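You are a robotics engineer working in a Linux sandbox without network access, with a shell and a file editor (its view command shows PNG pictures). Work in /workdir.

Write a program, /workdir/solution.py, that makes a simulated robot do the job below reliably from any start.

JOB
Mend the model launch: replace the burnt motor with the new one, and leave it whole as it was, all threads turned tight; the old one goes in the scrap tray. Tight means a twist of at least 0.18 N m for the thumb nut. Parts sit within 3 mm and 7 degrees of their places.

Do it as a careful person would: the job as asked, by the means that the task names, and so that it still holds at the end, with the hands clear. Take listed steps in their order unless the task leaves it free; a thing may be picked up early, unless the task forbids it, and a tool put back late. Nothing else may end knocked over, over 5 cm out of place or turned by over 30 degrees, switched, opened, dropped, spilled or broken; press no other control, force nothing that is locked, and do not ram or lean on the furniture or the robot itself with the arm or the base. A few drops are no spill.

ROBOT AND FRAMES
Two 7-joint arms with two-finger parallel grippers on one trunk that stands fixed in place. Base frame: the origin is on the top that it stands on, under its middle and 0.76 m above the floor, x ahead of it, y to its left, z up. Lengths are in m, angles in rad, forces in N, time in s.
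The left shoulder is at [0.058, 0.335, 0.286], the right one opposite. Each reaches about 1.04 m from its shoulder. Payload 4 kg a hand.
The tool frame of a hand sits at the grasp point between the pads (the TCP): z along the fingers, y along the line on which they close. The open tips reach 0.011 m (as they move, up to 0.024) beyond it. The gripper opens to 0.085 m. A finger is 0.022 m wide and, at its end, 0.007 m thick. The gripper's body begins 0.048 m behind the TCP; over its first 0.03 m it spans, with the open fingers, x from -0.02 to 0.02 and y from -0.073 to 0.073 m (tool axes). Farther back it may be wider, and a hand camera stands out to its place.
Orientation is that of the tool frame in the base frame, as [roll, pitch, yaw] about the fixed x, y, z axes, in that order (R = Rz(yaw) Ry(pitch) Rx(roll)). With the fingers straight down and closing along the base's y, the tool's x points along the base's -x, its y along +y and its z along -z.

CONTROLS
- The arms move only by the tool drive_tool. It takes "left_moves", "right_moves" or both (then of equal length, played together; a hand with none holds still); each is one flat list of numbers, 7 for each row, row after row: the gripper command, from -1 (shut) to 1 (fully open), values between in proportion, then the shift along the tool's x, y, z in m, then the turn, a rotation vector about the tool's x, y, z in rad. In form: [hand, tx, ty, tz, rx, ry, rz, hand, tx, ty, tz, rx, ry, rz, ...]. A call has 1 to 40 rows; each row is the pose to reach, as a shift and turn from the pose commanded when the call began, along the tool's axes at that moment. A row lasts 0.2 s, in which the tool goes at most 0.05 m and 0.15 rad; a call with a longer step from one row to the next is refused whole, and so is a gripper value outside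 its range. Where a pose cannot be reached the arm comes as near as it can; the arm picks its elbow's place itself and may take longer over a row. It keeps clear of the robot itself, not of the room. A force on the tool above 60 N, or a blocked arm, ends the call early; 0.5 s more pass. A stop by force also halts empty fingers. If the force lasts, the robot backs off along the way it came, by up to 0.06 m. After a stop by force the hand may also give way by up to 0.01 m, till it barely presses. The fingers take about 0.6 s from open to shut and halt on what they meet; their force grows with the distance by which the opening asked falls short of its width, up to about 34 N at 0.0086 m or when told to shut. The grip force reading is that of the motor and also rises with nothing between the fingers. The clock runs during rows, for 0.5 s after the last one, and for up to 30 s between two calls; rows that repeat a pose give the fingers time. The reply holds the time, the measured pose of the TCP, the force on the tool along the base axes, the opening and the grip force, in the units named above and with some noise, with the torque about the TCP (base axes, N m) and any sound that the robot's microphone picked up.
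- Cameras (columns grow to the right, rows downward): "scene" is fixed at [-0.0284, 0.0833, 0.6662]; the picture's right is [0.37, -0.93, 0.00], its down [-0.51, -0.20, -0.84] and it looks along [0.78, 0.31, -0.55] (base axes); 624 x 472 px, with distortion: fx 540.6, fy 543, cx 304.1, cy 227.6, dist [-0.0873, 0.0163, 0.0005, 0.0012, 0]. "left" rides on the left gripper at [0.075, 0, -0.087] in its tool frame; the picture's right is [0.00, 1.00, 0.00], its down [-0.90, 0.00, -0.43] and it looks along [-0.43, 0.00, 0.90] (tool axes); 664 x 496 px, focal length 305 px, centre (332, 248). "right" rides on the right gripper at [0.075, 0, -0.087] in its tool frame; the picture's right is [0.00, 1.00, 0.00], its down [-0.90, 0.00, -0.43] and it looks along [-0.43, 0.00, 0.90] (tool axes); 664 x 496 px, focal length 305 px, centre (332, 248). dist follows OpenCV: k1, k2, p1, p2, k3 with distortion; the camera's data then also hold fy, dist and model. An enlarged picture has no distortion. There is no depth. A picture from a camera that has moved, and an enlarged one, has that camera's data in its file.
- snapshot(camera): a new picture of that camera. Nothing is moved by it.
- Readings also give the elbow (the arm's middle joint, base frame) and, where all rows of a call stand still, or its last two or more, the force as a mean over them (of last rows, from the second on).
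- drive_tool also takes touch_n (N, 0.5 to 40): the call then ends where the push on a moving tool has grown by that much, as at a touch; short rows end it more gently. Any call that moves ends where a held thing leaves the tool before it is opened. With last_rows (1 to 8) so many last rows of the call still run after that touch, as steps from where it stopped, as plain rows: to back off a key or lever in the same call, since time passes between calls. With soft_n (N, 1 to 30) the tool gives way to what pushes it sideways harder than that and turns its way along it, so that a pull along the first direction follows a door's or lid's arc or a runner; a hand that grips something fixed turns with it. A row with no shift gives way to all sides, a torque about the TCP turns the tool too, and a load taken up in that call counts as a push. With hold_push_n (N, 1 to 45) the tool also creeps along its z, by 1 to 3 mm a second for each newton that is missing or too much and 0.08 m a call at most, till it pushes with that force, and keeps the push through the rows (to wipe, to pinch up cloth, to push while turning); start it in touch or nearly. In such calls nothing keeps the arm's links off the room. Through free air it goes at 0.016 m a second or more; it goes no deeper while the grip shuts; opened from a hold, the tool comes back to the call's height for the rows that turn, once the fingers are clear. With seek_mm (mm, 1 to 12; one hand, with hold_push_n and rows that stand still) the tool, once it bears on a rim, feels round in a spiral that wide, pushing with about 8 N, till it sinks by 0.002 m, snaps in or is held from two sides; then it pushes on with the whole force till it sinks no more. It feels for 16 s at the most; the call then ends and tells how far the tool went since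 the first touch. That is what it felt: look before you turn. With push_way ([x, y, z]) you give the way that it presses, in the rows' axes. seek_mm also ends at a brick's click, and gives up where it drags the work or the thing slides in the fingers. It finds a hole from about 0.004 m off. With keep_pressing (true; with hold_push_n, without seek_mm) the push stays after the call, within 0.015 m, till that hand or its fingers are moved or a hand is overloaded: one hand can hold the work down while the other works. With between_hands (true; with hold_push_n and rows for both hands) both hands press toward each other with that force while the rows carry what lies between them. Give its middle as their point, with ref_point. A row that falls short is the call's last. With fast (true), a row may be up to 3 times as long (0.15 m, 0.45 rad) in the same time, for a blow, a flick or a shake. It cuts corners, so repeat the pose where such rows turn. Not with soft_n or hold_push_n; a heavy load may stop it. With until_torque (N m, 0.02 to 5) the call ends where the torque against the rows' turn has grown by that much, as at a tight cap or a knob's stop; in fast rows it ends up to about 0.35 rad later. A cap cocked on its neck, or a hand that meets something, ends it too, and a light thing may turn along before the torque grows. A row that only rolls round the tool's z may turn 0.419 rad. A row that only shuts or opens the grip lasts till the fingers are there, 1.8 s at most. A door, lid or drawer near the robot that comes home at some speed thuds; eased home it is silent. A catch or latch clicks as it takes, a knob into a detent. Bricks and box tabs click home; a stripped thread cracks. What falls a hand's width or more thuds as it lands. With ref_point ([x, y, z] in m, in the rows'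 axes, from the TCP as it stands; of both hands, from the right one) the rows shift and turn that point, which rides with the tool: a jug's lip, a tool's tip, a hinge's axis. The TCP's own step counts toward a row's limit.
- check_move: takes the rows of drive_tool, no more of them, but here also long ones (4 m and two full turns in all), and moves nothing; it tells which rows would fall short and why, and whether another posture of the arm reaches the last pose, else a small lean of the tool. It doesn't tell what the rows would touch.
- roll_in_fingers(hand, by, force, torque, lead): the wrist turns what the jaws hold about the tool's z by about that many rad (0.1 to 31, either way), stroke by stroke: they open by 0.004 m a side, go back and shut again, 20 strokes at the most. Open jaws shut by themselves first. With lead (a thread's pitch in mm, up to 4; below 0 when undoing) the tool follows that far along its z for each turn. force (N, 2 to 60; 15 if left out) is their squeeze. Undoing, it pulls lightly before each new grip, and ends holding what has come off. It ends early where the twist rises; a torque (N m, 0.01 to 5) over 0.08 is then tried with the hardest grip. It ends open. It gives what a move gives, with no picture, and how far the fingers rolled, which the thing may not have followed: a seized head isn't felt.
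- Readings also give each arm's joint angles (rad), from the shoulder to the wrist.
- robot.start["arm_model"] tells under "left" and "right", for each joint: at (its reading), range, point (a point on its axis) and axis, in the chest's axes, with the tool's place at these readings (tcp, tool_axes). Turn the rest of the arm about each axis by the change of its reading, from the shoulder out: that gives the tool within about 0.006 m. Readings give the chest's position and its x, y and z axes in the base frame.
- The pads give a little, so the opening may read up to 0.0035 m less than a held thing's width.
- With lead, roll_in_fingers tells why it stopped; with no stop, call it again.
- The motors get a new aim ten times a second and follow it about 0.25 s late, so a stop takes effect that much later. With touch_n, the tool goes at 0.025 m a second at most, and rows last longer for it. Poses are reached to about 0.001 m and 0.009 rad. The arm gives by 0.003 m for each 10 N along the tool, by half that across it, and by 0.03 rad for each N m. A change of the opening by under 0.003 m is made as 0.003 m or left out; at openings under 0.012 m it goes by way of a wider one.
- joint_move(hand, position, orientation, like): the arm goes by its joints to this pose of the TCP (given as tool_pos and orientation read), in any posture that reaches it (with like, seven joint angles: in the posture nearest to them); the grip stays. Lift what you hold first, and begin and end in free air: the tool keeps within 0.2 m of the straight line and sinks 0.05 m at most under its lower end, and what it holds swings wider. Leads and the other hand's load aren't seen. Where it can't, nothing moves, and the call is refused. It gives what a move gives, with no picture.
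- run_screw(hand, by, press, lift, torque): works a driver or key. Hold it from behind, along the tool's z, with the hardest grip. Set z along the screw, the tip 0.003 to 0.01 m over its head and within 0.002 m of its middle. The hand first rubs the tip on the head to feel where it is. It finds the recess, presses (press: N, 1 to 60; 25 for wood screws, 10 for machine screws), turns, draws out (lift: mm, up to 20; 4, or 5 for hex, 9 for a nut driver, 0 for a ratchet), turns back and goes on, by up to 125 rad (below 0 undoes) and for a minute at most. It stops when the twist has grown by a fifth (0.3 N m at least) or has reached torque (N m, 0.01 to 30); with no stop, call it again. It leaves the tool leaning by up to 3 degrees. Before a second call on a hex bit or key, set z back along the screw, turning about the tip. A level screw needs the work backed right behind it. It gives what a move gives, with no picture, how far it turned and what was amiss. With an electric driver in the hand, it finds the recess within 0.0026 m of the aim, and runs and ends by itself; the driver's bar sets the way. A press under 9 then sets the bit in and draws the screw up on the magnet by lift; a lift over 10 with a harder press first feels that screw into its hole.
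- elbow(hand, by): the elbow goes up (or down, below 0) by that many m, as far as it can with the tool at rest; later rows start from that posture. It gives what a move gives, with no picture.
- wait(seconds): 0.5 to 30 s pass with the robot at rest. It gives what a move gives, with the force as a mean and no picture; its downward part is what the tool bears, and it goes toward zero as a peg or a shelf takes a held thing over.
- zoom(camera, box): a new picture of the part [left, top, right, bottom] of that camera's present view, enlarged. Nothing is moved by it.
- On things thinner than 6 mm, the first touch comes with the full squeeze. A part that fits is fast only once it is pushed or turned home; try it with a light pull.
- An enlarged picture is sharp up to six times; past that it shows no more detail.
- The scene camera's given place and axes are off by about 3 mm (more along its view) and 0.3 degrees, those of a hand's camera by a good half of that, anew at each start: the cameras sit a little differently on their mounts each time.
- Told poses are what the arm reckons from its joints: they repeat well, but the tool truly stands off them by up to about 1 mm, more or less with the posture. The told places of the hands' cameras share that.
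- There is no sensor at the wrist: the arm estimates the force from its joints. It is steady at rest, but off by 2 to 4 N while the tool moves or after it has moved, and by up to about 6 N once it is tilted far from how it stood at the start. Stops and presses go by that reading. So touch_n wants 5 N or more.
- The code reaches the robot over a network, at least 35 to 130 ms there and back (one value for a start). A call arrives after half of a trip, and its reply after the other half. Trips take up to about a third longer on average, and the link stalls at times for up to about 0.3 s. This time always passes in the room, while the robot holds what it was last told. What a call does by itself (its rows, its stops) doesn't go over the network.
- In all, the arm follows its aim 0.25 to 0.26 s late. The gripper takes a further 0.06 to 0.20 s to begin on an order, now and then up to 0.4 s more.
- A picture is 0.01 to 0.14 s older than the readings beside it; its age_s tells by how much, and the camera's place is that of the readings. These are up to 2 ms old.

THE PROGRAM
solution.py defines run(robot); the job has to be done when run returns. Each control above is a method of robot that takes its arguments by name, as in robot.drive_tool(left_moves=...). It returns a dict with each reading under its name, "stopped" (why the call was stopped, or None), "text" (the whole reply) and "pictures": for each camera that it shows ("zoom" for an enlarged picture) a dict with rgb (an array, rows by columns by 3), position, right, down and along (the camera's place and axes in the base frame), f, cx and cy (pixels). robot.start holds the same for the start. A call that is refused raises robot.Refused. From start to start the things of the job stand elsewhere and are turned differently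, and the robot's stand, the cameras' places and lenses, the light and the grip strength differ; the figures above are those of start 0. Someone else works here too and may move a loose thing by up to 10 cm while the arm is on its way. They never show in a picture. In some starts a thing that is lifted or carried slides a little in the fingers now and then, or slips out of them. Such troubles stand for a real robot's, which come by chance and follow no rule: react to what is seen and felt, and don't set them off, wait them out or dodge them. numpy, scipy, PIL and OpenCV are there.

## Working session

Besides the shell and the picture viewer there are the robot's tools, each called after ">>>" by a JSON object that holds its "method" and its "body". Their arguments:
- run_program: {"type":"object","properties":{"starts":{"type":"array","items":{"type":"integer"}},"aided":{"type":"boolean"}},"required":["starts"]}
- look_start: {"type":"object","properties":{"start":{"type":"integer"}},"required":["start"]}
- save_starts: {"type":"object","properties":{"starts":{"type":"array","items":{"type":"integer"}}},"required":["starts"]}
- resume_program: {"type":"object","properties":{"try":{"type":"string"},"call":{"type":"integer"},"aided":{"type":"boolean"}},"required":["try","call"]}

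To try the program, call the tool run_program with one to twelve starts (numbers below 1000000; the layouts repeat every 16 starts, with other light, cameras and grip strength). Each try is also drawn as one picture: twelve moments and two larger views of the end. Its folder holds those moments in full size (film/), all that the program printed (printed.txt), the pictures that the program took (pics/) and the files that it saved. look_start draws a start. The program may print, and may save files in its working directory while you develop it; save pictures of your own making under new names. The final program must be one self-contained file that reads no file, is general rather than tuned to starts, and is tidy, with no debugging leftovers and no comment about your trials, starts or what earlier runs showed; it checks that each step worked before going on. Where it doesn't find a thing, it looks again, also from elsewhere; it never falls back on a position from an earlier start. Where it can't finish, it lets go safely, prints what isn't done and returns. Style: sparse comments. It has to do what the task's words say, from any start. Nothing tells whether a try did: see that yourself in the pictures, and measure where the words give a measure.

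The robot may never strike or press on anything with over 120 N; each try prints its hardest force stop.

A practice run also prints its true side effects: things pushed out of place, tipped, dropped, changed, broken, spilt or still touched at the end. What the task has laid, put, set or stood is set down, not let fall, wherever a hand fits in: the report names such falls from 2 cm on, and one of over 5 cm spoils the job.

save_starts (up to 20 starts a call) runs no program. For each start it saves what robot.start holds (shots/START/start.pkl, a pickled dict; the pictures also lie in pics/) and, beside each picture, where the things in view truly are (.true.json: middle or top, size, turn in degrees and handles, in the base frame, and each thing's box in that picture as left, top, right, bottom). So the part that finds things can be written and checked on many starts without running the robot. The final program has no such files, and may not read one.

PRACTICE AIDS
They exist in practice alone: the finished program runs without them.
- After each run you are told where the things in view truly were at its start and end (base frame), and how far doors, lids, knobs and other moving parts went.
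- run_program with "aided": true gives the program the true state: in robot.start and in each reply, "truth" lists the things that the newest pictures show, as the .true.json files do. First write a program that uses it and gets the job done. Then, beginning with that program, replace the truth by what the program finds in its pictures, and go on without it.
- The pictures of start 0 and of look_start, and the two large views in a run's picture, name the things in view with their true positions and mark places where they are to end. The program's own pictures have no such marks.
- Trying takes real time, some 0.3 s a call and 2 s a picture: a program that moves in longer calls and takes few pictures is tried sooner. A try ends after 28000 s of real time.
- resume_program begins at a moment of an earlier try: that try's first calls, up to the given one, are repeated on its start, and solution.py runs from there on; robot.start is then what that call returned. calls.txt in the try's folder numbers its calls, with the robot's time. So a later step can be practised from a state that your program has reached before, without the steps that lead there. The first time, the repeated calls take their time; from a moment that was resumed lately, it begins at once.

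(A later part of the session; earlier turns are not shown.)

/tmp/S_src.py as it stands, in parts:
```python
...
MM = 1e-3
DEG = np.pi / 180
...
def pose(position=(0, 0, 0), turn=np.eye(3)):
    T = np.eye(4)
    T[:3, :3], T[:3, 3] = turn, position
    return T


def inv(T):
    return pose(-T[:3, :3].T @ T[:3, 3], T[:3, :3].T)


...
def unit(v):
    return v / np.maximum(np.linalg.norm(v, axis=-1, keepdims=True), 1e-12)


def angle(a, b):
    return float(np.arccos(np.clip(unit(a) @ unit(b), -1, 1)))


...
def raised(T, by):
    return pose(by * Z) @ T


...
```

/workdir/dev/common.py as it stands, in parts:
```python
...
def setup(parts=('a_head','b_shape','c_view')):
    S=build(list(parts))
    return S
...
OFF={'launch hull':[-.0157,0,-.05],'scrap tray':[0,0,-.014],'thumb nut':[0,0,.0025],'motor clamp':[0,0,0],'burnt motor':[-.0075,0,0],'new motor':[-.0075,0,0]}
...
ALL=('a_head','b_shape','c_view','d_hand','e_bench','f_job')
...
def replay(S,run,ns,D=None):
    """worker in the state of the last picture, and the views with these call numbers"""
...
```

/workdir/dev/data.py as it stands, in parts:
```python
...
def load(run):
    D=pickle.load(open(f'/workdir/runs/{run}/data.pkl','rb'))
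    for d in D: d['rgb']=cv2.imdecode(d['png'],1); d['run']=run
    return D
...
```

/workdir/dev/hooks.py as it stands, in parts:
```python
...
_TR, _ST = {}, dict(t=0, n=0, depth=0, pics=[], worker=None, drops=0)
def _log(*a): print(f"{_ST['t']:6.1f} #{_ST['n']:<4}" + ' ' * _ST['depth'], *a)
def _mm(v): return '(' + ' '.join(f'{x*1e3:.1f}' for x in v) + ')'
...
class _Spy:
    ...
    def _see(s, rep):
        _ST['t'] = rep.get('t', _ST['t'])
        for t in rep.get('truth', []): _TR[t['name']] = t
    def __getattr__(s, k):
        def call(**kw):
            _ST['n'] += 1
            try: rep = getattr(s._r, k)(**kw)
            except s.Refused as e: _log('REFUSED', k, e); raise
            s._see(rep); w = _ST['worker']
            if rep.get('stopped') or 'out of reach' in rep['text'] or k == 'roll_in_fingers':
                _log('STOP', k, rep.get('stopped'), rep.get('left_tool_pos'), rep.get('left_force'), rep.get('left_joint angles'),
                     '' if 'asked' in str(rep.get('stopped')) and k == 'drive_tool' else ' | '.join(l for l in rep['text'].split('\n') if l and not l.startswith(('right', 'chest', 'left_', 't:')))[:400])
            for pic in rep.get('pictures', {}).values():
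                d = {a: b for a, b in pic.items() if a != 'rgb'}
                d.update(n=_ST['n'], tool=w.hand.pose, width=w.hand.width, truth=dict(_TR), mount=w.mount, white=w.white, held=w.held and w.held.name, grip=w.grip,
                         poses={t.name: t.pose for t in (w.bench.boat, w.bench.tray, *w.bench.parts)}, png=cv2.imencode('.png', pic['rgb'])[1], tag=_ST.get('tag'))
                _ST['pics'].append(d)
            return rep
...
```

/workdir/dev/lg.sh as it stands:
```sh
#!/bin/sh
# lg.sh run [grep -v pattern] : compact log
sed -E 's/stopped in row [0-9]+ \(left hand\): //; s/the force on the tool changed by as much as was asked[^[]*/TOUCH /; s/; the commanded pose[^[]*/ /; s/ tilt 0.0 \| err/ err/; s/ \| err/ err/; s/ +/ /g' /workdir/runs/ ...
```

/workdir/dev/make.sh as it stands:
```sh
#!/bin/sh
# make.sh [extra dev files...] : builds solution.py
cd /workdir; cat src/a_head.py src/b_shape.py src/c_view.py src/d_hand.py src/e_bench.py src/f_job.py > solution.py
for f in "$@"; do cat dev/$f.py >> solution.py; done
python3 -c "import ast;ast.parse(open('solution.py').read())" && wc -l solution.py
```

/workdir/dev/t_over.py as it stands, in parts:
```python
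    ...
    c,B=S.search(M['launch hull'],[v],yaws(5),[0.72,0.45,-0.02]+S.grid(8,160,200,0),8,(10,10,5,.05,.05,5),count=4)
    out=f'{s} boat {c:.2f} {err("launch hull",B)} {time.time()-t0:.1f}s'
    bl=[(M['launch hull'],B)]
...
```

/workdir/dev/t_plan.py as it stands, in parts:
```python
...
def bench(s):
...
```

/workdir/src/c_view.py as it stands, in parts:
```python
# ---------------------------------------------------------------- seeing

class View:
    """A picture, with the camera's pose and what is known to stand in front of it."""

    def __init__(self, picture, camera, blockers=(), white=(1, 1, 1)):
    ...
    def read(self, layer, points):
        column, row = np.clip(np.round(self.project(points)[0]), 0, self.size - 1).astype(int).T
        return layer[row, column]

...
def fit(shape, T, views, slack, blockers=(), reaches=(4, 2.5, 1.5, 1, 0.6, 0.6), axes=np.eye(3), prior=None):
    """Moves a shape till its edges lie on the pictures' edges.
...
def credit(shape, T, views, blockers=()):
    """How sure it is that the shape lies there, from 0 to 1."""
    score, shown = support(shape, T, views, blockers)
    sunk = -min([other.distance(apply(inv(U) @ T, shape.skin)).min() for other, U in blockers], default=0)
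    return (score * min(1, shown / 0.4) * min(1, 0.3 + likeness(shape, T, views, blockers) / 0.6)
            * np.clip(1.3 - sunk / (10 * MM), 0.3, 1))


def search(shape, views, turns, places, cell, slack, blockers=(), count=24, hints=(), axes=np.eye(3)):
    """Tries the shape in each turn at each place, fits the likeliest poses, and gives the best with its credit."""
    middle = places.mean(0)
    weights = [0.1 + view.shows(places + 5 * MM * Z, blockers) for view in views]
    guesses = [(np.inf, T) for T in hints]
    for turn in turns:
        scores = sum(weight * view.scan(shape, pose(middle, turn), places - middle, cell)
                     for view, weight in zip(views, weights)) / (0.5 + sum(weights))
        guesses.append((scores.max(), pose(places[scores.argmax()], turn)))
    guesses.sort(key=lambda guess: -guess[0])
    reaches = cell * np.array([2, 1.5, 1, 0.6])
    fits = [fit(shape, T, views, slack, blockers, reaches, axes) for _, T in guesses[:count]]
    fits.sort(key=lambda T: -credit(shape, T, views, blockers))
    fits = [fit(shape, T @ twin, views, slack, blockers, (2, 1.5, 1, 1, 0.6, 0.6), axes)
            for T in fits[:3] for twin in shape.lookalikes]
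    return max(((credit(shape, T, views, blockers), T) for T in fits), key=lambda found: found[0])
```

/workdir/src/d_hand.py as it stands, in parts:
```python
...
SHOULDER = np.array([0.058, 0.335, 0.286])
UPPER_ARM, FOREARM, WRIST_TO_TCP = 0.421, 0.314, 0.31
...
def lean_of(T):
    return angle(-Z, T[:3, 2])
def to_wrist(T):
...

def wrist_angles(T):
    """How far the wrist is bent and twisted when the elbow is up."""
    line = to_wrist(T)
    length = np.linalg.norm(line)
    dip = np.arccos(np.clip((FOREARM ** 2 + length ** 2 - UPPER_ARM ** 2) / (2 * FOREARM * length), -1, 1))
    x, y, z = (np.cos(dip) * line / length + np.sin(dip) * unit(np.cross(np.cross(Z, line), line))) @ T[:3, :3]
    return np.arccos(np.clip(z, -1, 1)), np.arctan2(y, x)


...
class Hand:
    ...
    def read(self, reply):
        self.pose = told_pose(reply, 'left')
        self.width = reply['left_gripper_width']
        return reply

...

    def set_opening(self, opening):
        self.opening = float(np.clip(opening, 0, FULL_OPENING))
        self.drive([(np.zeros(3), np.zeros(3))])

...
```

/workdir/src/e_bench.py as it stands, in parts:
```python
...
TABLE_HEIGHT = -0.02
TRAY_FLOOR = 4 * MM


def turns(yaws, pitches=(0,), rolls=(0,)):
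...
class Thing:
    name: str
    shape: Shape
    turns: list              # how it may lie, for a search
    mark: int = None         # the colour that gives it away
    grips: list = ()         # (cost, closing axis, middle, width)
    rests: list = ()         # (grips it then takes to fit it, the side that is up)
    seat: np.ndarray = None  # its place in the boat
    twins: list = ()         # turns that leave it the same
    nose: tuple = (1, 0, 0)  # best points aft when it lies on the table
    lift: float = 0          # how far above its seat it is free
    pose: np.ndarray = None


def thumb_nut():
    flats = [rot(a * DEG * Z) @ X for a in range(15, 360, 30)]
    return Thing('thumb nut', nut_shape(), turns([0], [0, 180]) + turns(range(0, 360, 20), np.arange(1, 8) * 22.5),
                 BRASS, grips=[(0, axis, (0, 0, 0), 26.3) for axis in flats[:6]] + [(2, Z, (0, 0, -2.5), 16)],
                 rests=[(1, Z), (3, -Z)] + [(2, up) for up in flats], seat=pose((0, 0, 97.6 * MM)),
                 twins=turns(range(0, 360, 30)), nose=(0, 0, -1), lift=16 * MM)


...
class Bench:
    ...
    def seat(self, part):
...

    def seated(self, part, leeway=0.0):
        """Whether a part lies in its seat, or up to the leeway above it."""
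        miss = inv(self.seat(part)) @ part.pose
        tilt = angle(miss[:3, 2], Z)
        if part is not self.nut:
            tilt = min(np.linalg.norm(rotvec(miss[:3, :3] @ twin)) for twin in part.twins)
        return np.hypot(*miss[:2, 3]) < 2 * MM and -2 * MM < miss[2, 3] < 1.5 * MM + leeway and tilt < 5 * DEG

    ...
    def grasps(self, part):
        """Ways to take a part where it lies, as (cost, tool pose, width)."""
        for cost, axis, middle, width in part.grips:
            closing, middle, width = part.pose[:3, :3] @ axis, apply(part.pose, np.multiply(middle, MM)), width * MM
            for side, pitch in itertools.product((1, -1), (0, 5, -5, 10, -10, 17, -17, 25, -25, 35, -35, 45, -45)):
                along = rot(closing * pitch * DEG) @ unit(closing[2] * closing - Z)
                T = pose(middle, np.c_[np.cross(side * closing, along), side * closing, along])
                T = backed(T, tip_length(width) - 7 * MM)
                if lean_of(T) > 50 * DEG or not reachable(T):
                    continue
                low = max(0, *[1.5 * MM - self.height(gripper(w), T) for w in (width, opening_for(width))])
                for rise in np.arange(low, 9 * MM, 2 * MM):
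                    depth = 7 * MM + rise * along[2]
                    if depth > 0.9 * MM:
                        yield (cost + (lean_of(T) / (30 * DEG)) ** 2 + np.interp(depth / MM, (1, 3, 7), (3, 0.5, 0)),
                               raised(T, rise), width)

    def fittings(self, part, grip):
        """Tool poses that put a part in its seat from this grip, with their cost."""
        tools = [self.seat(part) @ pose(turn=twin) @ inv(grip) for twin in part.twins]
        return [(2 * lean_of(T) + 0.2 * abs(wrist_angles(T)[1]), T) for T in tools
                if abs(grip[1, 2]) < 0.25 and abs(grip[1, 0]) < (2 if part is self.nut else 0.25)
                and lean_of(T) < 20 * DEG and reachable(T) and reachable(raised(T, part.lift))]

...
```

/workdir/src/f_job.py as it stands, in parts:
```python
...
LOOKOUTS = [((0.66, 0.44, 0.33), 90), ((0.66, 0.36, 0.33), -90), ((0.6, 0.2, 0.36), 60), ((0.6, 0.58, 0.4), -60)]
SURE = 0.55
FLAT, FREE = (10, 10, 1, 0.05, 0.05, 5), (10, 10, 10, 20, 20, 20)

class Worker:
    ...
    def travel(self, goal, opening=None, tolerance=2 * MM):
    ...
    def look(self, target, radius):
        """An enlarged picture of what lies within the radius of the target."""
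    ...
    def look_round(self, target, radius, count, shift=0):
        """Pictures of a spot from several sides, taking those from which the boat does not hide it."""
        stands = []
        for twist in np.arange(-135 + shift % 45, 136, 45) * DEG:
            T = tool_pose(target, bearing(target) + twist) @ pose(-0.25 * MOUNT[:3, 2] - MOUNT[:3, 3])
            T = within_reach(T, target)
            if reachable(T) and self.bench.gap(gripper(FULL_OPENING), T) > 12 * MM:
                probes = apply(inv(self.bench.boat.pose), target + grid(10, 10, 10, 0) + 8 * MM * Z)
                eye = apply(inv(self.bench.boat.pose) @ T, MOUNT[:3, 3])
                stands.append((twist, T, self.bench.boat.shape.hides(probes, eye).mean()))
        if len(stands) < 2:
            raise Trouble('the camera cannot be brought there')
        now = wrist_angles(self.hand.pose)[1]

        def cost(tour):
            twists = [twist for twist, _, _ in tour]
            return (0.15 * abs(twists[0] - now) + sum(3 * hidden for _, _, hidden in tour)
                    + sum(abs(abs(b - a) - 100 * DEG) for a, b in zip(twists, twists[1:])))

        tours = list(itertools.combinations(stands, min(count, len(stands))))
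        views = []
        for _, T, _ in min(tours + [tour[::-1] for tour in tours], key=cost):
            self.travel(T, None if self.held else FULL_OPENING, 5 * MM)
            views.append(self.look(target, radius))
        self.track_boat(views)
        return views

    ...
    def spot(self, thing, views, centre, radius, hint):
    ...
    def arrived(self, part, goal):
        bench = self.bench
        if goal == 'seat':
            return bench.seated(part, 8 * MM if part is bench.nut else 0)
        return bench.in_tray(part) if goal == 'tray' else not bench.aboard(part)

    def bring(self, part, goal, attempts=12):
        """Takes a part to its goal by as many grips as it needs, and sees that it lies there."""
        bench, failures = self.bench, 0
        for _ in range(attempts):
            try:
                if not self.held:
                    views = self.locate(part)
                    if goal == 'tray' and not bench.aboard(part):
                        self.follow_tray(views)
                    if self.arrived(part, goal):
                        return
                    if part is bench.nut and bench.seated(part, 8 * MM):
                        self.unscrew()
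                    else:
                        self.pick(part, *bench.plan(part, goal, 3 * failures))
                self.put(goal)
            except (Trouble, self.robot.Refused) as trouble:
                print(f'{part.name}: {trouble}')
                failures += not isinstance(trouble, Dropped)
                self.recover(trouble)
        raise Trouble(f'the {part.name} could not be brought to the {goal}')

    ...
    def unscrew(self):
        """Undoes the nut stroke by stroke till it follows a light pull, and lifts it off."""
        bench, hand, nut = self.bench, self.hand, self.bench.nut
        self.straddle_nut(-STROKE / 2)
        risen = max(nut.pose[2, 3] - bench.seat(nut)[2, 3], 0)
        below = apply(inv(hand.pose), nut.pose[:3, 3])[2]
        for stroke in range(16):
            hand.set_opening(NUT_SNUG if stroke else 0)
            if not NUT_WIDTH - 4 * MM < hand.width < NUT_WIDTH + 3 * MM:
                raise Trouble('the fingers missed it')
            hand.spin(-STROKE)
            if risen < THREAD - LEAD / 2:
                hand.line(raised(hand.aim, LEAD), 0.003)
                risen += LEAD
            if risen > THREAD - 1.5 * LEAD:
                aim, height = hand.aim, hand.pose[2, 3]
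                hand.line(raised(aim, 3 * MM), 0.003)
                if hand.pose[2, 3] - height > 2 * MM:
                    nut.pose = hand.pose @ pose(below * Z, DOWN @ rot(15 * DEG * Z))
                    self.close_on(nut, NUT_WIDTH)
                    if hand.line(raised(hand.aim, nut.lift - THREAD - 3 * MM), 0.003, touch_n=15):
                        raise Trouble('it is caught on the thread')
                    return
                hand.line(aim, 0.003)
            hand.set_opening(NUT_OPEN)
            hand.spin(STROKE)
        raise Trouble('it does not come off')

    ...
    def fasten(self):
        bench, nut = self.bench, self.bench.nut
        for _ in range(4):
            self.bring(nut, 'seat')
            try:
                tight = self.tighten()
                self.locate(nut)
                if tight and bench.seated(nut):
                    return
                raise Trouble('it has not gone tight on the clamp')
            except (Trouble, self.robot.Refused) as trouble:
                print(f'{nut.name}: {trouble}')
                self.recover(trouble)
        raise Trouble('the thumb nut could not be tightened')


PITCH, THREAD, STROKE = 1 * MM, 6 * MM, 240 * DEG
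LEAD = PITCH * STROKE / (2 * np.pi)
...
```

View /workdir/start0/pics/000_scene.png

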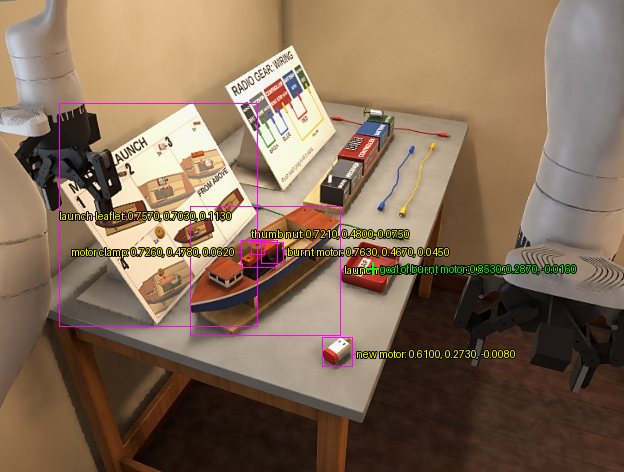

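```bash
cd /workdir && dev/lg.sh 015_start107 190 | grep -v "track_boat\|feel_grip" | sed -n '8,75p'; cat dev/lib.py | head -60; cat dev/data.py
```

```text
 162.2 #77 close_on -> width 26.7 grip (-2.1 0.0 16.4) credit 0.50 
 163.3 #78 put table
 170.2 #81 lower -> True aim (701.2 364.9 7.7) lean 0 wrist [59. 71.] off (0.5 -0.1 -0.3) 
 173.1 #83 locate thumb nut
 179.0 #88 spot -> 0.90 at (701.5 364.0 -10.2) yaw 107.0 tilt 0.6 err (-0.5 -1.0 -0.7) tyaw 169.0 ttilt 0 
 179.0 #88 bring motor clamp -> table ========
 179.0 #88 locate motor clamp
 186.3 #92 spot -> 0.95 at (715.4 495.2 60.2) yaw 6.4 tilt 0.3 err (-0.6 -1.8 -1.8) tyaw 6.0 ttilt 0 
 186.3 #92 pick motor clamp (715.4 495.3 77.2) lean 0 wrist [74. -7.] width 20 open 29 gap 2.8
 200.7 #98 close_on -> width 20.0 grip (0.4 0.0 17.2) credit 0.97 
 202.7 #99 put table
 211.0 #102 lower -> True aim (755.6 319.2 4.3) lean 0 wrist [71. 23.] off (1.1 0.5 -0.5) 
 213.6 #104 locate motor clamp
 220.2 #109 spot -> 0.98 at (757.1 319.9 -15.6) yaw 21.5 tilt 0.3 err (0.1 -1.1 -0.6) tyaw 21.0 ttilt 0 
 220.2 #109 bring burnt motor -> tray ========
 220.2 #109 locate burnt motor
 228.1 #113 spot -> 0.71 at (746.7 499.1 45.1) yaw 6.3 tilt 0.8 err (0.1 -1.0 -0.8) tyaw 6.0 ttilt 0 
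 228.1 #113 pick burnt motor (746.7 499.3 61.8) lean 1 wrist [81. -8.] width 30 open 39 gap 1.4
 239.9 #119 close_on -> width 30.0 grip (-0.2 0.0 16.7) credit 0.65 
 241.5 #120 put tray
 253.8 #125 lower -> True aim (597.5 274.5 11.7) lean 1 wrist [44. -3.] off (0.3 -0.6 0.5) 
 256.7 #127 locate burnt motor
 262.6 #132 spot -> 0.79 at (597.5 273.5 -5.5) yaw -9.0 tilt 0.8 err (-0.1 -1.6 -1.4) tyaw -9.0 ttilt 0 
 262.6 #132 bring new motor -> seat ========
 262.6 #132 locate new motor
 271.4 #136 spot -> 0.82 at (863.0 329.5 -9.1) yaw 107.4 tilt 0.3 err (-0.2 -1.4 -1.1) tyaw 107.0 ttilt 0 
 271.4 #136 pick new motor (858.4 333.1 9.8) lean 21 wrist [ 63. -85.] width 30 open 39 gap 3.5
 286.6 #145 close_on -> width 30.0 grip (-0.2 0.0 19.8) credit 0.87 
 287.9 #146 put seat
 293.9 #149 STOP drive_tool TOUCH [0.7668, 0.2624, 0.0104] [1.1, 0.0, 0.0] [0.01, 1.346, 0.337, 0.496, -0.695, 1.415, 2.505] 
 293.9 #149 lower -> True aim (766.6 261.6 9.8) lean 21 wrist [ 79. -138.] off (0.2 0.8 0.6) 
 296.4 #151 locate new motor
 303.3 #156 spot -> 0.88 at (766.1 254.9 -9.6) yaw 51.0 tilt 1.1 err (-1.2 -1.3 -1.4) tyaw 51.0 ttilt 0 
 303.3 #156 pick new motor (766.0 255.0 7.1) lean 0 wrist [75. 57.] width 30 open 39 gap 4.4
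 314.8 #161 close_on -> width 30.0 grip (0.2 0.0 17.0) credit 0.77 
 316.2 #162 put seat
 328.8 #171 STOP drive_tool TOUCH [0.747, 0.4989, 0.0619] [1.1, 0.4, 2.4] [-0.094, 1.274, 0.728, 0.511, -0.695, 1.48, 0.323] 
 328.8 #171 lower -> True aim (746.0 498.6 61.0) lean 1 wrist [82. -7.] off (1.0 0.3 0.9) 
 331.3 #173 locate new motor
 337.2 #178 spot -> 0.86 at (746.8 498.3 44.0) yaw 6.1 tilt 0.4 err (-0.7 -1.9 -2.0) tyaw 6.0 ttilt 0 
 337.2 #178 bring motor clamp -> seat ========
 337.2 #178 locate motor clamp
 345.9 #182 spot -> 0.93 at (756.9 319.9 -16.3) yaw 21.5 tilt 0.2 err (-0.1 -1.1 -1.3) tyaw 21.0 ttilt 0 
 345.9 #182 pick motor clamp (756.9 319.9 5.1) lean 0 wrist [71. 23.] width 20 open 29 gap 3.7
 354.3 #187 close_on -> width 20.0 grip (0.5 0.0 21.9) credit 0.99 
 355.7 #188 put seat
 367.5 #197 lower -> True aim (715.1 495.4 82.5) lean 0 wrist [74. -8.] off (-0.3 0.9 0.2) 
 370.0 #199 locate motor clamp
 376.1 #204 spot -> 0.96 at (715.6 496.0 61.6) yaw 6.4 tilt 179.7 err (-0.4 -1.0 -0.4) tyaw 6.0 ttilt 0 
 376.1 #204 bring thumb nut -> seat ========
 376.1 #204 locate thumb nut
 384.0 #208 spot -> 0.93 at (701.7 364.0 -10.4) yaw 108.8 tilt 0.1 err (-0.3 -1.0 -0.9) tyaw 169.0 ttilt 0 
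 384.0 #208 pick thumb nut (701.7 364.0 6.5) lean 0 wrist [ 59. 121.] width 26 open 35 gap 4.4
 398.8 #217 close_on -> width 26.7 grip (0.1 0.0 16.3) credit 0.88 
 400.2 #218 put seat
 410.9 #227 STOP drive_tool TOUCH [0.7102, 0.4947, 0.0988] [0.8, -0.4, 2.0] [-0.04, 1.101, 0.649, 0.801, -0.581, 1.37, 0.136] 
 412.4 #228 STOP drive_tool TOUCH [0.7102, 0.4947, 0.0988] [1.1, -0.4, 2.0] [-0.042, 1.1, 0.648, 0.801, -0.579, 1.37, 0.134] 
 412.4 #228 lower -> False aim (710.8 494.7 93.7) lean 0 wrist [74. 7.] off (-0.6 0.0 5.1) 
 420.4 #238 STOP drive_tool TOUCH [0.7098, 0.495, 0.0986] [-0.1, -0.1, 1.0] [-0.038, 1.096, 0.642, 0.81, -0.569, 1.36, 0.138] 
 421.9 #239 STOP drive_tool TOUCH [0.7098, 0.495, 0.0986] [-0.1, 0.1, 1.2] [-0.038, 1.096, 0.639, 0.812, -0.565, 1.358, 0.138] 
 421.9 #239 lower -> False aim (710.0 495.1 93.3) lean 0 wrist [74. 7.] off (-0.2 -0.1 5.3) 
 430.0 #249 STOP drive_tool TOUCH [0.7094, 0.494, 0.0987] [0.7, 0.5, 0.5] [-0.044, 1.103, 0.632, 0.791, -0.557, 1.377, 0.117] 
 431.7 #250 STOP drive_tool TOUCH [0.7095, 0.494, 0.0986] [0.9, 0.6, 0.7] [-0.045, 1.105, 0.628, 0.782, -0.553, 1.384, 0.112] 
 431.7 #250 lower -> False aim (709.7 493.2 93.0) lean 1 wrist [75. 8.] off (-0.2 0.8 5.6) 
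 439.7 #260 STOP drive_tool TOUCH [0.7089, 0.4935, 0.0983] [1.0, 0.1, 1.4] [-0.047, 1.105, 0.621, 0.784, -0.548, 1.384, 0.101] 
 441.1 #261 STOP drive_tool TOUCH [0.7089, 0.4935, 0.0983] [1.7, -0.5, 1.3] [-0.049, 1.105, 0.62, 0.778, -0.545, 1.386, 0.099] 
 441.1 #261 lower -> False aim (710.0 493.6 93.1) lean 1 wrist [75. 8.] off (-1.1 -0.1 5.2) 
 450.5 #265 lower -> True aim (726.4 369.2 5.7) lean 1 wrist [66. 78.] off (0.6 -0.2 -0.3) 
import sys, types, os; sys.path.insert(0,'/workdir/dev')
from data import *
def build(parts):
    m=types.ModuleType('S'); sys.modules['S']=m; src=''.join(open(f'/workdir/src/{p}.py').read() for p in parts)
    open('/tmp/S_src.py','w').write(src); exec(compile(src,'/tmp/S_src.py','exec'),m.__dict__); return m
def told(d,S):
    R=np.array([d['right'],d['down'],d['along']]).T; u,_,v=np.linalg.svd(R); return S.pose(d['position'],u@v)
def draw(S,view,items,blockers=(),gam=0.7,k=1,dots=True):
    im=(255*(view.rgb/255.)**gam).astype(np.uint8)
    if k!=1: im=cv2.resize(im,None,fx=k,fy=k,interpolation=cv2.INTER_CUBIC)
    im=np.ascontiguousarray(im)
    for shape,T,col in items:
        w,_=S.visible_edges(shape,T,view,blockers); P=S.apply(T,shape.points[w]); t=shape.tangents[w]@T[:3,:3].T*shape.spacing*0.25e-3
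        a=(view.project(P-t)[0]+0.5)*k-0.5; b=(view.project(P+t)[0]+0.5)*k-0.5
        for p,q in zip(a,b): cv2.line(im,tuple(np.int32(p*16)),tuple(np.int32(q*16)),col,1,cv2.LINE_AA,4)
    return im
import pickle, cv2, numpy as np, glob
def load(run):
    D=pickle.load(open(f'/workdir/runs/{run}/data.pkl','rb'))
    for d in D: d['rgb']=cv2.imdecode(d['png'],1); d['run']=run
    return D
def sheet(ims,cols,out='/tmp/s1.png',labels=None,maxw=2000):
    H=max(i.shape[0] for i in ims); W=max(i.shape[1] for i in ims); rows=(len(ims)+cols-1)//cols
    S=np.zeros((H*rows,W*cols,3),np.uint8)
    for k,i in enumerate(ims):
        i=np.ascontiguousarray(i).copy()
        if labels: cv2.putText(i,str(labels[k]),(4,18),0,0.6,(0,255,0),2)
        S[k//cols*H:k//cols*H+i.shape[0],k%cols*W:k%cols*W+i.shape[1]]=i
    if S.shape[1]>maxw: S=cv2.resize(S,None,fx=maxw/S.shape[1],fy=maxw/S.shape[1],interpolation=cv2.INTER_AREA)
    cv2.imwrite(out,S[:,:,::-1])
```

```bash
cd /workdir && dev/lg.sh 015_start107 190 | grep -v "track_boat\|feel_grip" | grep -v "TOUCH" | sed -n '62,130p' | cut -c1-170
```

```text
 421.9 #239 lower -> False aim (710.0 495.1 93.3) lean 0 wrist [74. 7.] off (-0.2 -0.1 5.3) 
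 431.7 #250 lower -> False aim (709.7 493.2 93.0) lean 1 wrist [75. 8.] off (-0.2 0.8 5.6) 
 441.1 #261 lower -> False aim (710.0 493.6 93.1) lean 1 wrist [75. 8.] off (-1.1 -0.1 5.2) 
 450.5 #265 lower -> True aim (726.4 369.2 5.7) lean 1 wrist [66. 78.] off (0.6 -0.2 -0.3) 
 453.1 #267 locate thumb nut
 458.9 #272 spot -> 0.94 at (726.8 369.1 -10.0) yaw 97.1 tilt 1.3 err (-0.3 -2.0 -0.5) tyaw 127.0 ttilt 0 
 458.9 #272 pick thumb nut (727.0 369.4 6.9) lean 1 wrist [ 66. 138.] width 26 open 35 gap 3.1
 474.0 #281 close_on -> width 26.0 grip (1.0 0.0 17.2) credit 0.94 
 475.5 #282 put seat
 488.0 #292 lower -> False aim (708.6 492.8 93.6) lean 1 wrist [76. 11.] off (-0.1 0.3 6.2) 
 497.6 #299 lower -> True aim (710.6 362.6 7.0) lean 2 wrist [60. 73.] off (0.3 0.1 -0.2) 
 500.1 #301 locate thumb nut
 505.8 #306 spot -> 0.92 at (711.5 363.9 -10.2) yaw 81.6 tilt 0.2 err (0.5 -1.1 -0.7) tyaw 52.0 ttilt 0 
 505.8 #306 pick thumb nut (711.5 363.9 6.7) lean 0 wrist [61. 64.] width 26 open 35 gap 4.4
 516.5 #312 close_on -> width 26.0 grip (0.5 0.0 17.3) credit 0.92 
 517.9 #313 put seat
 529.9 #323 lower -> False aim (705.2 492.4 93.4) lean 0 wrist [73. 9.] off (-0.2 -0.2 6.1) 
thumb nut: the arm does not reach its aim
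 535.9 #330 recover Trouble('the arm does not reach its aim')
 541.2 #333 locate thumb nut
 547.6 #339 spot -> 0.37 at (720.7 485.7 73.4) yaw 34.0 tilt 21.0 err (1.0 -4.8 -8.9) tyaw 69.0 ttilt 90 
 557.9 #345 spot -> 0.71 at (721.3 487.5 79.0) yaw -113.0 tilt 90.3 err (0.0 -1.6 -1.0) tyaw 69.0 ttilt 90 
 557.9 #345 pick thumb nut (722.0 485.2 95.7) lean 8 wrist [ 79. 152.] width 26 open 35 gap 4.4
 578.4 #355 close_on -> width 24.8 grip (-0.3 0.0 16.9) credit 0.84 
 579.8 #356 put seat
 586.8 #359 STOP drive_tool the held thing left the tool [0.7522, 0.3305, 0.0294] [2.0, -0.5, 1.0] [0.176, 1.162, 0.476, 0.846, -0.442, 1.143, 0.084] left joints allow a 
thumb nut: the part slipped out of the fingers
 586.8 #359 recover Dropped('the part slipped out of the fingers')
 588.2 #360 locate thumb nut
 598.6 #367 spot -> 0.37 at (742.0 328.5 -9.1) yaw -32.8 tilt 161.8 err (-4.5 -1.1 0.3) tyaw 94.0 ttilt 90 
 608.4 #373 spot -> 0.39 at (742.9 329.3 -11.3) yaw -82.2 tilt 25.2 err (-4.5 1.3 -6.6) tyaw 94.0 ttilt 90 
 618.1 #379 spot -> 0.37 at (741.9 328.1 -10.0) yaw -155.6 tilt 18.9 err (-5.6 -0.3 -5.4) tyaw 94.0 ttilt 90 
 628.2 #385 spot -> 0.40 at (743.2 328.2 -10.2) yaw -171.2 tilt 41.3 err (-2.2 -0.4 -5.1) tyaw 94.0 ttilt 90 
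 638.6 #391 spot -> 0.36 at (740.7 327.9 -15.1) yaw -75.8 tilt 19.6 err (-7.1 -1.0 -10.4) tyaw 94.0 ttilt 90 
 648.1 #397 spot -> 0.37 at (742.5 327.4 -10.4) yaw 112.2 tilt 37.3 err (-4.3 -3.1 -5.4) tyaw 94.0 ttilt 90 
 658.4 #403 spot -> 0.34 at (745.9 327.5 -8.1) yaw -62.9 tilt 20.5 err (-0.9 -0.7 -3.5) tyaw 94.0 ttilt 90 
 670.3 #409 spot -> 0.36 at (742.9 327.3 -7.7) yaw -65.4 tilt 23.6 err (-4.1 -0.7 -3.0) tyaw 94.0 ttilt 90 
 680.2 #415 spot -> 0.26 at (743.0 328.3 -8.2) yaw -132.4 tilt 148.4 err (-4.8 -1.8 0.9) tyaw 94.0 ttilt 90 
 690.4 #421 spot -> 0.44 at (742.7 328.0 -8.6) yaw 86.1 tilt 23.1 err (-4.6 -1.9 -3.9) tyaw 94.0 ttilt 90 
 703.3 #427 spot -> 0.27 at (782.0 502.7 46.2) yaw -56.1 tilt 64.7 err (34.7 175.9 52.1) tyaw 94.0 ttilt 90 
 715.7 #433 spot -> 0.29 at (778.1 502.7 49.4) yaw -33.1 tilt 69.3 err (31.1 176.1 55.6) tyaw 94.0 ttilt 90 
 726.0 #439 spot -> 0.22 at (807.8 509.5 40.2) yaw -126.2 tilt 103.4 err (61.1 178.1 47.8) tyaw 94.0 ttilt 90 
 738.6 #445 spot -> 0.37 at (681.8 485.9 70.8) yaw 73.7 tilt 61.1 err (-64.9 154.7 76.6) tyaw 94.0 ttilt 90 
 749.6 #451 spot -> 0.21 at (685.5 494.5 75.4) yaw -54.5 tilt 74.0 err (-61.7 167.8 81.7) tyaw 94.0 ttilt 90 
thumb nut: the thumb nut is not to be seen
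 749.6 #451 recover Trouble('the thumb nut is not to be seen')
 754.2 #453 locate thumb nut
 762.9 #459 spot -> 0.32 at (744.6 328.0 -14.6) yaw -39.9 tilt 24.3 err (-3.4 -0.9 -9.9) tyaw 94.0 ttilt 90 
 773.1 #465 spot -> 0.88 at (744.4 327.9 -8.0) yaw -85.6 tilt 90.1 err (-0.1 -1.0 -1.0) tyaw 94.0 ttilt 90 
 773.1 #465 pick thumb nut (734.3 333.6 12.6) lean 44 wrist [ 28. -96.] width 26 open 35 gap 0.5
 786.5 #470 close_on -> width 26.0 grip (-4.3 0.0 23.1) credit 0.84 
 787.9 #471 put seat
 800.9 #474 lower -> True aim (743.6 298.4 6.3) lean 44 wrist [ 81. -65.] off (0.2 -0.1 -1.6) 
 803.4 #476 locate thumb nut
 811.7 #481 spot -> 0.95 at (746.2 315.5 -10.5) yaw 55.6 tilt 1.4 err (-0.7 -1.5 -1.0) tyaw 26.0 ttilt 0 
 811.7 #481 pick thumb nut (746.0 315.5 8.4) lean 1 wrist [ 67. -78.] width 26 open 35 gap 4.3
 822.8 #486 close_on -> width 26.0 grip (0.1 0.0 19.0) credit 0.91 
 824.1 #487 put seat
 836.3 #497 lower -> False aim (701.7 492.4 95.7) lean 2 wrist [74. 8.] off (0.3 0.9 5.4) 
 846.6 #506 STOP drive_tool the force on the tool passed its limit at 62 N (the readings are from after the stop) [0.7268, 0.3704, 0.0707] [0.0, 3.8, 4.1] [0.428, 1.473, 
thumb nut: the force on the tool passed its limit at 62 N (the readings are from after the stop) 
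 846.6 #506 recover Trouble('the force on the tool passed its limit at 62 N (the readings are from after the stop) 
 850.8 #509 locate thumb nut
 857.4 #514 spot -> 0.46 at (725.4 386.0 -4.7) yaw 105.7 tilt 80.5 err (2.5 -16.1 -44.1) tyaw -171.0 ttilt 90 
 867.2 #520 spot -> 0.30 at (703.2 429.0 -12.9) yaw 32.0 tilt 97.3 err (-21.0 31.4 -51.6) tyaw -171.0 ttilt 90 
 880.7 #527 spot -> 0.46 at (689.8 420.1 57.0) yaw 114.0 tilt 58.0 err (-33.3 18.2 16.6) tyaw -171.0 ttilt 90 
 890.4 #533 spot -> 0.33 at (690.7 422.8 65.1) yaw 131.0 tilt 51.0 err (-32.4 21.1 24.5) tyaw -171.0 ttilt 90 
 902.3 #539 spot -> 0.40 at (686.8 444.8 0.5) yaw 81.6 tilt 69.0 err (-39.4 44.0 -39.4) tyaw -171.0 ttilt 90 
 913.3 #545 spot -> 0.46 at (720.2 446.9 0.8) yaw 93.8 tilt 133.5 err (-4.1 48.7 -36.5) tyaw -171.0 ttilt 90 
```

```bash
cd /workdir && python3 - <<'EOF'
import re
def sub(f,a,b,n=1):
    s=open(f).read(); assert s.count(a)>=1,(f,a); open(f,'w').write(s.replace(a,b) if n==0 else s.replace(a,b,n))
c,d,e,j='src/c_view.py','src/d_hand.py','src/e_bench.py','src/f_job.py'
sub(c,'''    fits = [fit(shape, T, views, slack, blockers, reaches, axes) for _, T in guesses[:count]]
    fits.sort(key=lambda T: -credit(shape, T, views, blockers))
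    fits = [fit(shape, T @ twin, views, slack, blockers, (2, 1.5, 1, 1, 0.6, 0.6), axes)
            for T in fits[:3] for twin in shape.lookalikes]
    return max(((credit(shape, T, views, blockers), T) for T in fits), key=lambda found: found[0])
''','''    best = -1, None
    for first in range(0, min(len(guesses), 6 * count), count):
        fits = [fit(shape, T, views, slack, blockers, reaches, axes) for _, T in guesses[first:first + count]]
        fits.sort(key=lambda T: -credit(shape, T, views, blockers))
        fits = [fit(shape, T @ twin, views, slack, blockers, (2, 1.5, 1, 1, 0.6, 0.6), axes)
                for T in fits[:2 if first else 3] for twin in shape.lookalikes]
        best = max([best] + [(credit(shape, T, views, blockers), T) for T in fits], key=lambda found: found[0])
        if best[0] > SURE + 0.1:
            break
    return best
''')
sub(c,'''# ---------------------------------------------------------------- seeing
''','''# ---------------------------------------------------------------- seeing

SURE = 0.55

''')
sub(j,'SURE = 0.55\n','')
sub(e,'''TRAY_FLOOR = 4 * MM
''','''TRAY_FLOOR = 4 * MM
PITCH, THREAD = 1 * MM, 6 * MM
''')
sub(e,'''    lift: float = 0          # how far above its seat it is free
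''','''    perch: float = 0         # how far above its seat it rests when loose
    lift: float = 0          # how far above that it is free
''')
sub(e,"nose=(0, 0, -1), lift=16 * MM)","nose=(0, 0, -1), perch=THREAD, lift=10 * MM)")
sub(e,"tools = [self.seat(part) @ pose(turn=twin) @ inv(grip) for twin in part.twins]","tools = [self.seat(part) @ pose(part.perch * Z, twin) @ inv(grip) for twin in part.twins]")
sub(e,"""                        yield (cost + (lean_of(T) / (30 * DEG)) ** 2 + np.interp(depth / MM, (1, 3, 7), (3, 0.5, 0)),
                               raised(T, rise), width)""","""                        yield cost + awkward + np.interp(depth / MM, (1, 3, 7), (3, 0.5, 0)), raised(T, rise), width""")
sub(e,"""                low = max(0, *[1.5""","""                awkward = (lean_of(T) / (30 * DEG)) ** 2 + 0.2 * abs(wrist_angles(T)[1])
                low = max(0, *[1.5""")
sub(j,"PITCH, THREAD, STROKE = 1 * MM, 6 * MM, 240 * DEG","STROKE = 240 * DEG")
sub(j,"nut.lift - THREAD - 3 * MM","nut.lift - 3 * MM")
sub(j,"return bench.seated(part, 8 * MM if part is bench.nut else 0)","return bench.seated(part)")
sub(j,"if part is bench.nut and bench.seated(part, 8 * MM):","if part is bench.nut and bench.seated(part):")
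sub(j,"if tight and bench.seated(nut):","if tight and nut.pose[2, 3] - bench.seat(nut)[2, 3] < 2.5 * MM and bench.seated(nut):")
sub(e,'''    def seated(self, part, leeway=0.0):
        """Whether a part lies in its seat, or up to the leeway above it."""
''','''    def seated(self, part):
''')
sub(e,"-2 * MM < miss[2, 3] < 1.5 * MM + leeway and","-2.5 * MM < miss[2, 3] < part.perch + 2 * MM and")
# elbow
sub(d,'''def wrist_angles(T):
    """How far the wrist is bent and twisted when the elbow is up."""
    line = to_wrist(T)
    length = np.linalg.norm(line)
    dip = np.arccos(np.clip((FOREARM ** 2 + length ** 2 - UPPER_ARM ** 2) / (2 * FOREARM * length), -1, 1))
    x, y, z = (np.cos(dip) * line / length + np.sin(dip) * unit(np.cross(np.cross(Z, line), line))) @ T[:3, :3]
''','''def forearm(T):
    """The direction of the forearm when the elbow is up."""
    line = to_wrist(T)
    length = np.linalg.norm(line)
    dip = np.arccos(np.clip((FOREARM ** 2 + length ** 2 - UPPER_ARM ** 2) / (2 * FOREARM * length), -1, 1))
    return np.cos(dip) * line / length + np.sin(dip) * unit(np.cross(np.cross(Z, line), line))


def wrist_angles(T):
    """How far the wrist is bent and twisted when the elbow is up."""
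    x, y, z = forearm(T) @ T[:3, :3]
''')
sub(d,'''        self.width = reply['left_gripper_width']
''','''        self.width, self.elbow = reply['left_gripper_width'], reply['left_elbow']
''')
sub(d,'''    def set_opening(self''','''    def raise_elbow(self):
        """Lifts the elbow if it has drifted aside, where the wrist would run short of travel."""
        sag = (SHOULDER + to_wrist(self.pose) - FOREARM * forearm(self.pose) - self.elbow)[2]
        if sag > 0.025:
            self.read(self.robot.elbow(hand='left', by=float(sag)))
            self.aim = self.pose

    def set_opening(self''')
sub(j,'''            views.append(self.look(target, radius))
''','''            views.append(self.look(target, radius))
        self.hand.raise_elbow()
''')
sub('dev/hooks.py',"if rep.get('stopped') or 'out of reach' in rep['text'] or k == 'roll_in_fingers':","if rep.get('stopped') or 'out of reach' in rep['text'] or k in ('roll_in_fingers', 'elbow'):")
sub('dev/hooks.py',"            try: rep = getattr","            if k == 'elbow': _log('ELBOW', kw, _ST['worker'].hand.elbow, _ST.get('q'))\n            try: rep = getattr")
sub('dev/hooks.py',"s._see(rep); w = _ST['worker']","s._see(rep); w = _ST['worker']; _ST['q'] = rep.get('left_joint angles', _ST.get('q'))\n            if 'left_tool_pos' in rep: _CALLS.write(f\"{_ST['n']} {_ST['t']} {k} {rep['left_tool_pos']} {rep['left_orientation']} F{rep['left_force']} T{rep['left_ft_torque']} w{rep['left_gripper_width']} g{rep['left_grasp_force']} q{rep['left_joint angles']} e{rep['left_elbow']} {rep.get('sound', '')}\\n\")")
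sub('dev/hooks.py',"def _log(*a)","_CALLS = open('readings.txt', 'w', buffering=1)\ndef _log(*a)")
EOF
cat > dev/t_spot.py <<'EOF'
# t_spot.py run thing radius n1,n2,.. [more sets] : repeats spot() on recorded views
from common import *
S=setup(ALL); run,name,rad=sys.argv[1],sys.argv[2],float(sys.argv[3]); D=load(run)
for a in sys.argv[4:]:
    hi=int(a); ns=[d['n'] for d in D if d['n']<=hi][-3:]
    w,N,vs,ds=replay(S,run,ns,D); t=ds[-1]['truth'][name]; th=N[name]; th.pose=None; t0=time.time()
    c,T=w.spot(th,vs,np.array(t['centre'])+[.02,.01,0],rad,None)
    print(ns,f'{c:.2f}',((T@S.inv(S.pose(OFF[name])))[:3,3]-t['centre'])*1e3,np.degrees(S.angle(T[:3,2],S.Z)).round(),t['tilt'],f'{time.time()-t0:.1f}s')
EOF
export OMP_NUM_THREADS=1 OPENBLAS_NUM_THREADS=1; cd dev; python3 t_spot.py 015_start107 'thumb nut' 0.13 339 367 373 379 385 391 397 459
```

```text
[325, 337, 339] 0.39 [ 59.53  18.14 -32.43] 111.0 90 5.7s
[363, 365, 367] 0.72 [-0.45 -0.98 -1.69] 90.0 90 1.8s
[369, 371, 373] 0.84 [-0.21 -0.96 -1.7 ] 90.0 90 2.5s
[375, 377, 379] 0.74 [-0.31 -0.93 -1.84] 90.0 90 2.4s
[381, 383, 385] 0.83 [-0.22 -1.02 -0.73] 90.0 90 4.1s
[387, 389, 391] 0.75 [-0.27 -1.1  -1.4 ] 90.0 90 4.9s
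[393, 395, 397] 0.83 [ 0.01 -1.35 -2.24] 91.0 90 3.7s
[455, 457, 459] 0.72 [-0.09 -1.17 -1.33] 90.0 90 3.0s
```

```bash
cd /workdir && dev/make.sh hooks
```

```text
1556 solution.py
```

>>> {"method": "run_program", "body": {"starts": [112,113,114,115,116,117], "aided": true}}

```text
start 112: the program ran to its end; ended at 586 s after 294 calls; force stops 0; side effects: none; picture: runs/016_start112/film.png
truly, at the start (base frame, m): launch hull middle [0.736, 0.475, 0.03], turned -17.0 degrees; new motor middle [0.61, 0.273, -0.008], turned -23.0 degrees; motor clamp middle [0.726, 0.478, 0.062], turned -17.0 degrees; thumb nut middle [0.721, 0.48, 0.075], turned -17.0 degrees; burnt motor middle [0.763, 0.467, 0.045], turned -17.0 degrees; scrap tray top [0.853, 0.287, -0.016], turned -4.0 degrees
truly, at the end (base frame, m): launch hull middle [0.736, 0.476, 0.03], turned -17.0 degrees; new motor middle [0.763, 0.468, 0.045], turned -17.0 degrees; motor clamp middle [0.726, 0.479, 0.062], turned -17.0 degrees; thumb nut middle [0.721, 0.48, 0.075], turned -63.0 degrees; burnt motor middle [0.861, 0.286, -0.004], turned -2.0 degrees; scrap tray top [0.853, 0.287, -0.016], turned -4.0 degrees
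The launch is mended.

start 113: the program ran to its end; ended at 561 s after 271 calls; force stops 0; side effects: none; picture: runs/016_start113/film.png
truly, at the start (base frame, m): launch hull middle [0.724, 0.462, 0.03], turned -17.0 degrees; new motor middle [0.608, 0.295, -0.008], turned 66.0 degrees; motor clamp middle [0.713, 0.465, 0.062], turned -17.0 degrees; thumb nut middle [0.709, 0.467, 0.075], turned -17.0 degrees; burnt motor middle [0.75, 0.454, 0.045], turned -17.0 degrees; scrap tray top [0.834, 0.275, -0.016], turned 12.0 degrees
truly, at the end (base frame, m): launch hull middle [0.724, 0.462, 0.03], turned -17.0 degrees; new motor middle [0.75, 0.454, 0.045], turned -17.0 degrees; motor clamp middle [0.714, 0.465, 0.062], turned -17.0 degrees; thumb nut middle [0.709, 0.467, 0.075], turned 89.0 degrees; burnt motor middle [0.842, 0.275, -0.004], turned -1.0 degrees; scrap tray top [0.834, 0.275, -0.016], turned 12.0 degrees
The launch is mended.

start 114: the program ran to its end; ended at 624 s after 285 calls; force stops 0; side effects: none; picture: runs/016_start114/film.png
truly, at the start (base frame, m): launch hull middle [0.751, 0.453, 0.03], turned 2.0 degrees; new motor middle [0.628, 0.283, -0.008], turned 114.0 degrees; motor clamp middle [0.74, 0.453, 0.062], turned 2.0 degrees; thumb nut middle [0.735, 0.453, 0.075], turned 2.0 degrees; burnt motor middle [0.779, 0.454, 0.045], turned 2.0 degrees; scrap tray top [0.891, 0.291, -0.016], turned -27.0 degrees
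truly, at the end (base frame, m): launch hull middle [0.751, 0.453, 0.03], turned 1.0 degrees; new motor middle [0.779, 0.454, 0.045], turned 1.0 degrees; motor clamp middle [0.741, 0.453, 0.062], turned 2.0 degrees; thumb nut middle [0.735, 0.452, 0.075], turned -26.0 degrees; burnt motor middle [0.899, 0.291, -0.004], turned 2.0 degrees; scrap tray top [0.891, 0.291, -0.016], turned -27.0 degrees
motor clamp: the fingers missed it / The launch is mended.

start 115: the program ran to its end; ended at 605 s after 253 calls; force stops 0; side effects: none; picture: runs/016_start115/film.png
truly, at the start (base frame, m): launch hull middle [0.701, 0.458, 0.03], turned -7.0 degrees; new motor middle [0.689, 0.306, -0.008], turned -126.0 degrees; motor clamp middle [0.69, 0.459, 0.062], turned -7.0 degrees; thumb nut middle [0.685, 0.46, 0.075], turned -7.0 degrees; burnt motor middle [0.729, 0.454, 0.045], turned -7.0 degrees; scrap tray top [0.836, 0.274, -0.016], turned -10.0 degrees; launch leaflet middle [0.747, 0.679, 0.113], turned -2.0 degrees
truly, at the end (base frame, m): launch hull middle [0.701, 0.458, 0.03], turned -7.0 degrees; new motor middle [0.728, 0.454, 0.045], turned -7.0 degrees; motor clamp middle [0.69, 0.459, 0.062], turned -8.0 degrees; thumb nut middle [0.685, 0.46, 0.075], turned 96.0 degrees; burnt motor middle [0.845, 0.273, -0.004], turned -7.0 degrees; scrap tray top [0.836, 0.274, -0.016], turned -10.0 degrees; launch leaflet middle [0.747, 0.679, 0.113], turned -2.0 degrees
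motor clamp: it is not where it was / The launch is mended.

start 116: the program ran to its end; ended at 635 s after 298 calls; force stops 0; side effects: none; picture: runs/016_start116/film.png
truly, at the start (base frame, m): launch hull middle [0.74, 0.482, 0.03], turned -2.0 degrees; new motor middle [0.615, 0.357, -0.008], turned 112.0 degrees; motor clamp middle [0.729, 0.482, 0.062], turned -2.0 degrees; thumb nut middle [0.724, 0.482, 0.075], turned -2.0 degrees; burnt motor middle [0.768, 0.481, 0.045], turned -2.0 degrees; scrap tray top [0.761, 0.315, -0.016], turned -63.0 degrees; launch leaflet middle [0.735, 0.736, 0.113], turned -1.0 degrees
truly, at the end (base frame, m): launch hull middle [0.74, 0.482, 0.03], turned -2.0 degrees; new motor middle [0.767, 0.481, 0.045], turned -1.0 degrees; motor clamp middle [0.729, 0.482, 0.062], turned -1.0 degrees; thumb nut middle [0.724, 0.482, 0.075], turned 15.0 degrees; burnt motor middle [0.768, 0.315, -0.004], turned -2.0 degrees; scrap tray top [0.761, 0.315, -0.016], turned -63.0 degrees; launch leaflet middle [0.735, 0.736, 0.113], turned -1.0 degrees
new motor: it is not where it was / The launch is mended.

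start 117: the program ran to its end; ended at 599 s after 278 calls; force stops 0; side effects: none; picture: runs/016_start117/film.png
truly, at the start (base frame, m): launch hull middle [0.732, 0.474, 0.03], turned -4.0 degrees; new motor middle [0.62, 0.332, -0.008], turned -64.0 degrees; motor clamp middle [0.721, 0.474, 0.062], turned -4.0 degrees; thumb nut middle [0.716, 0.475, 0.075], turned -4.0 degrees; burnt motor middle [0.759, 0.472, 0.045], turned -4.0 degrees; scrap tray top [0.747, 0.33, -0.016], turned -178.0 degrees
truly, at the end (base frame, m): launch hull middle [0.732, 0.474, 0.03], turned -4.0 degrees; new motor middle [0.759, 0.472, 0.045], turned -4.0 degrees; motor clamp middle [0.721, 0.475, 0.062], turned -3.0 degrees; thumb nut middle [0.716, 0.475, 0.075], turned -139.0 degrees; burnt motor middle [0.756, 0.33, -0.004], turned -4.0 degrees; scrap tray top [0.747, 0.33, -0.016], turned -178.0 degrees
The launch is mended.
```

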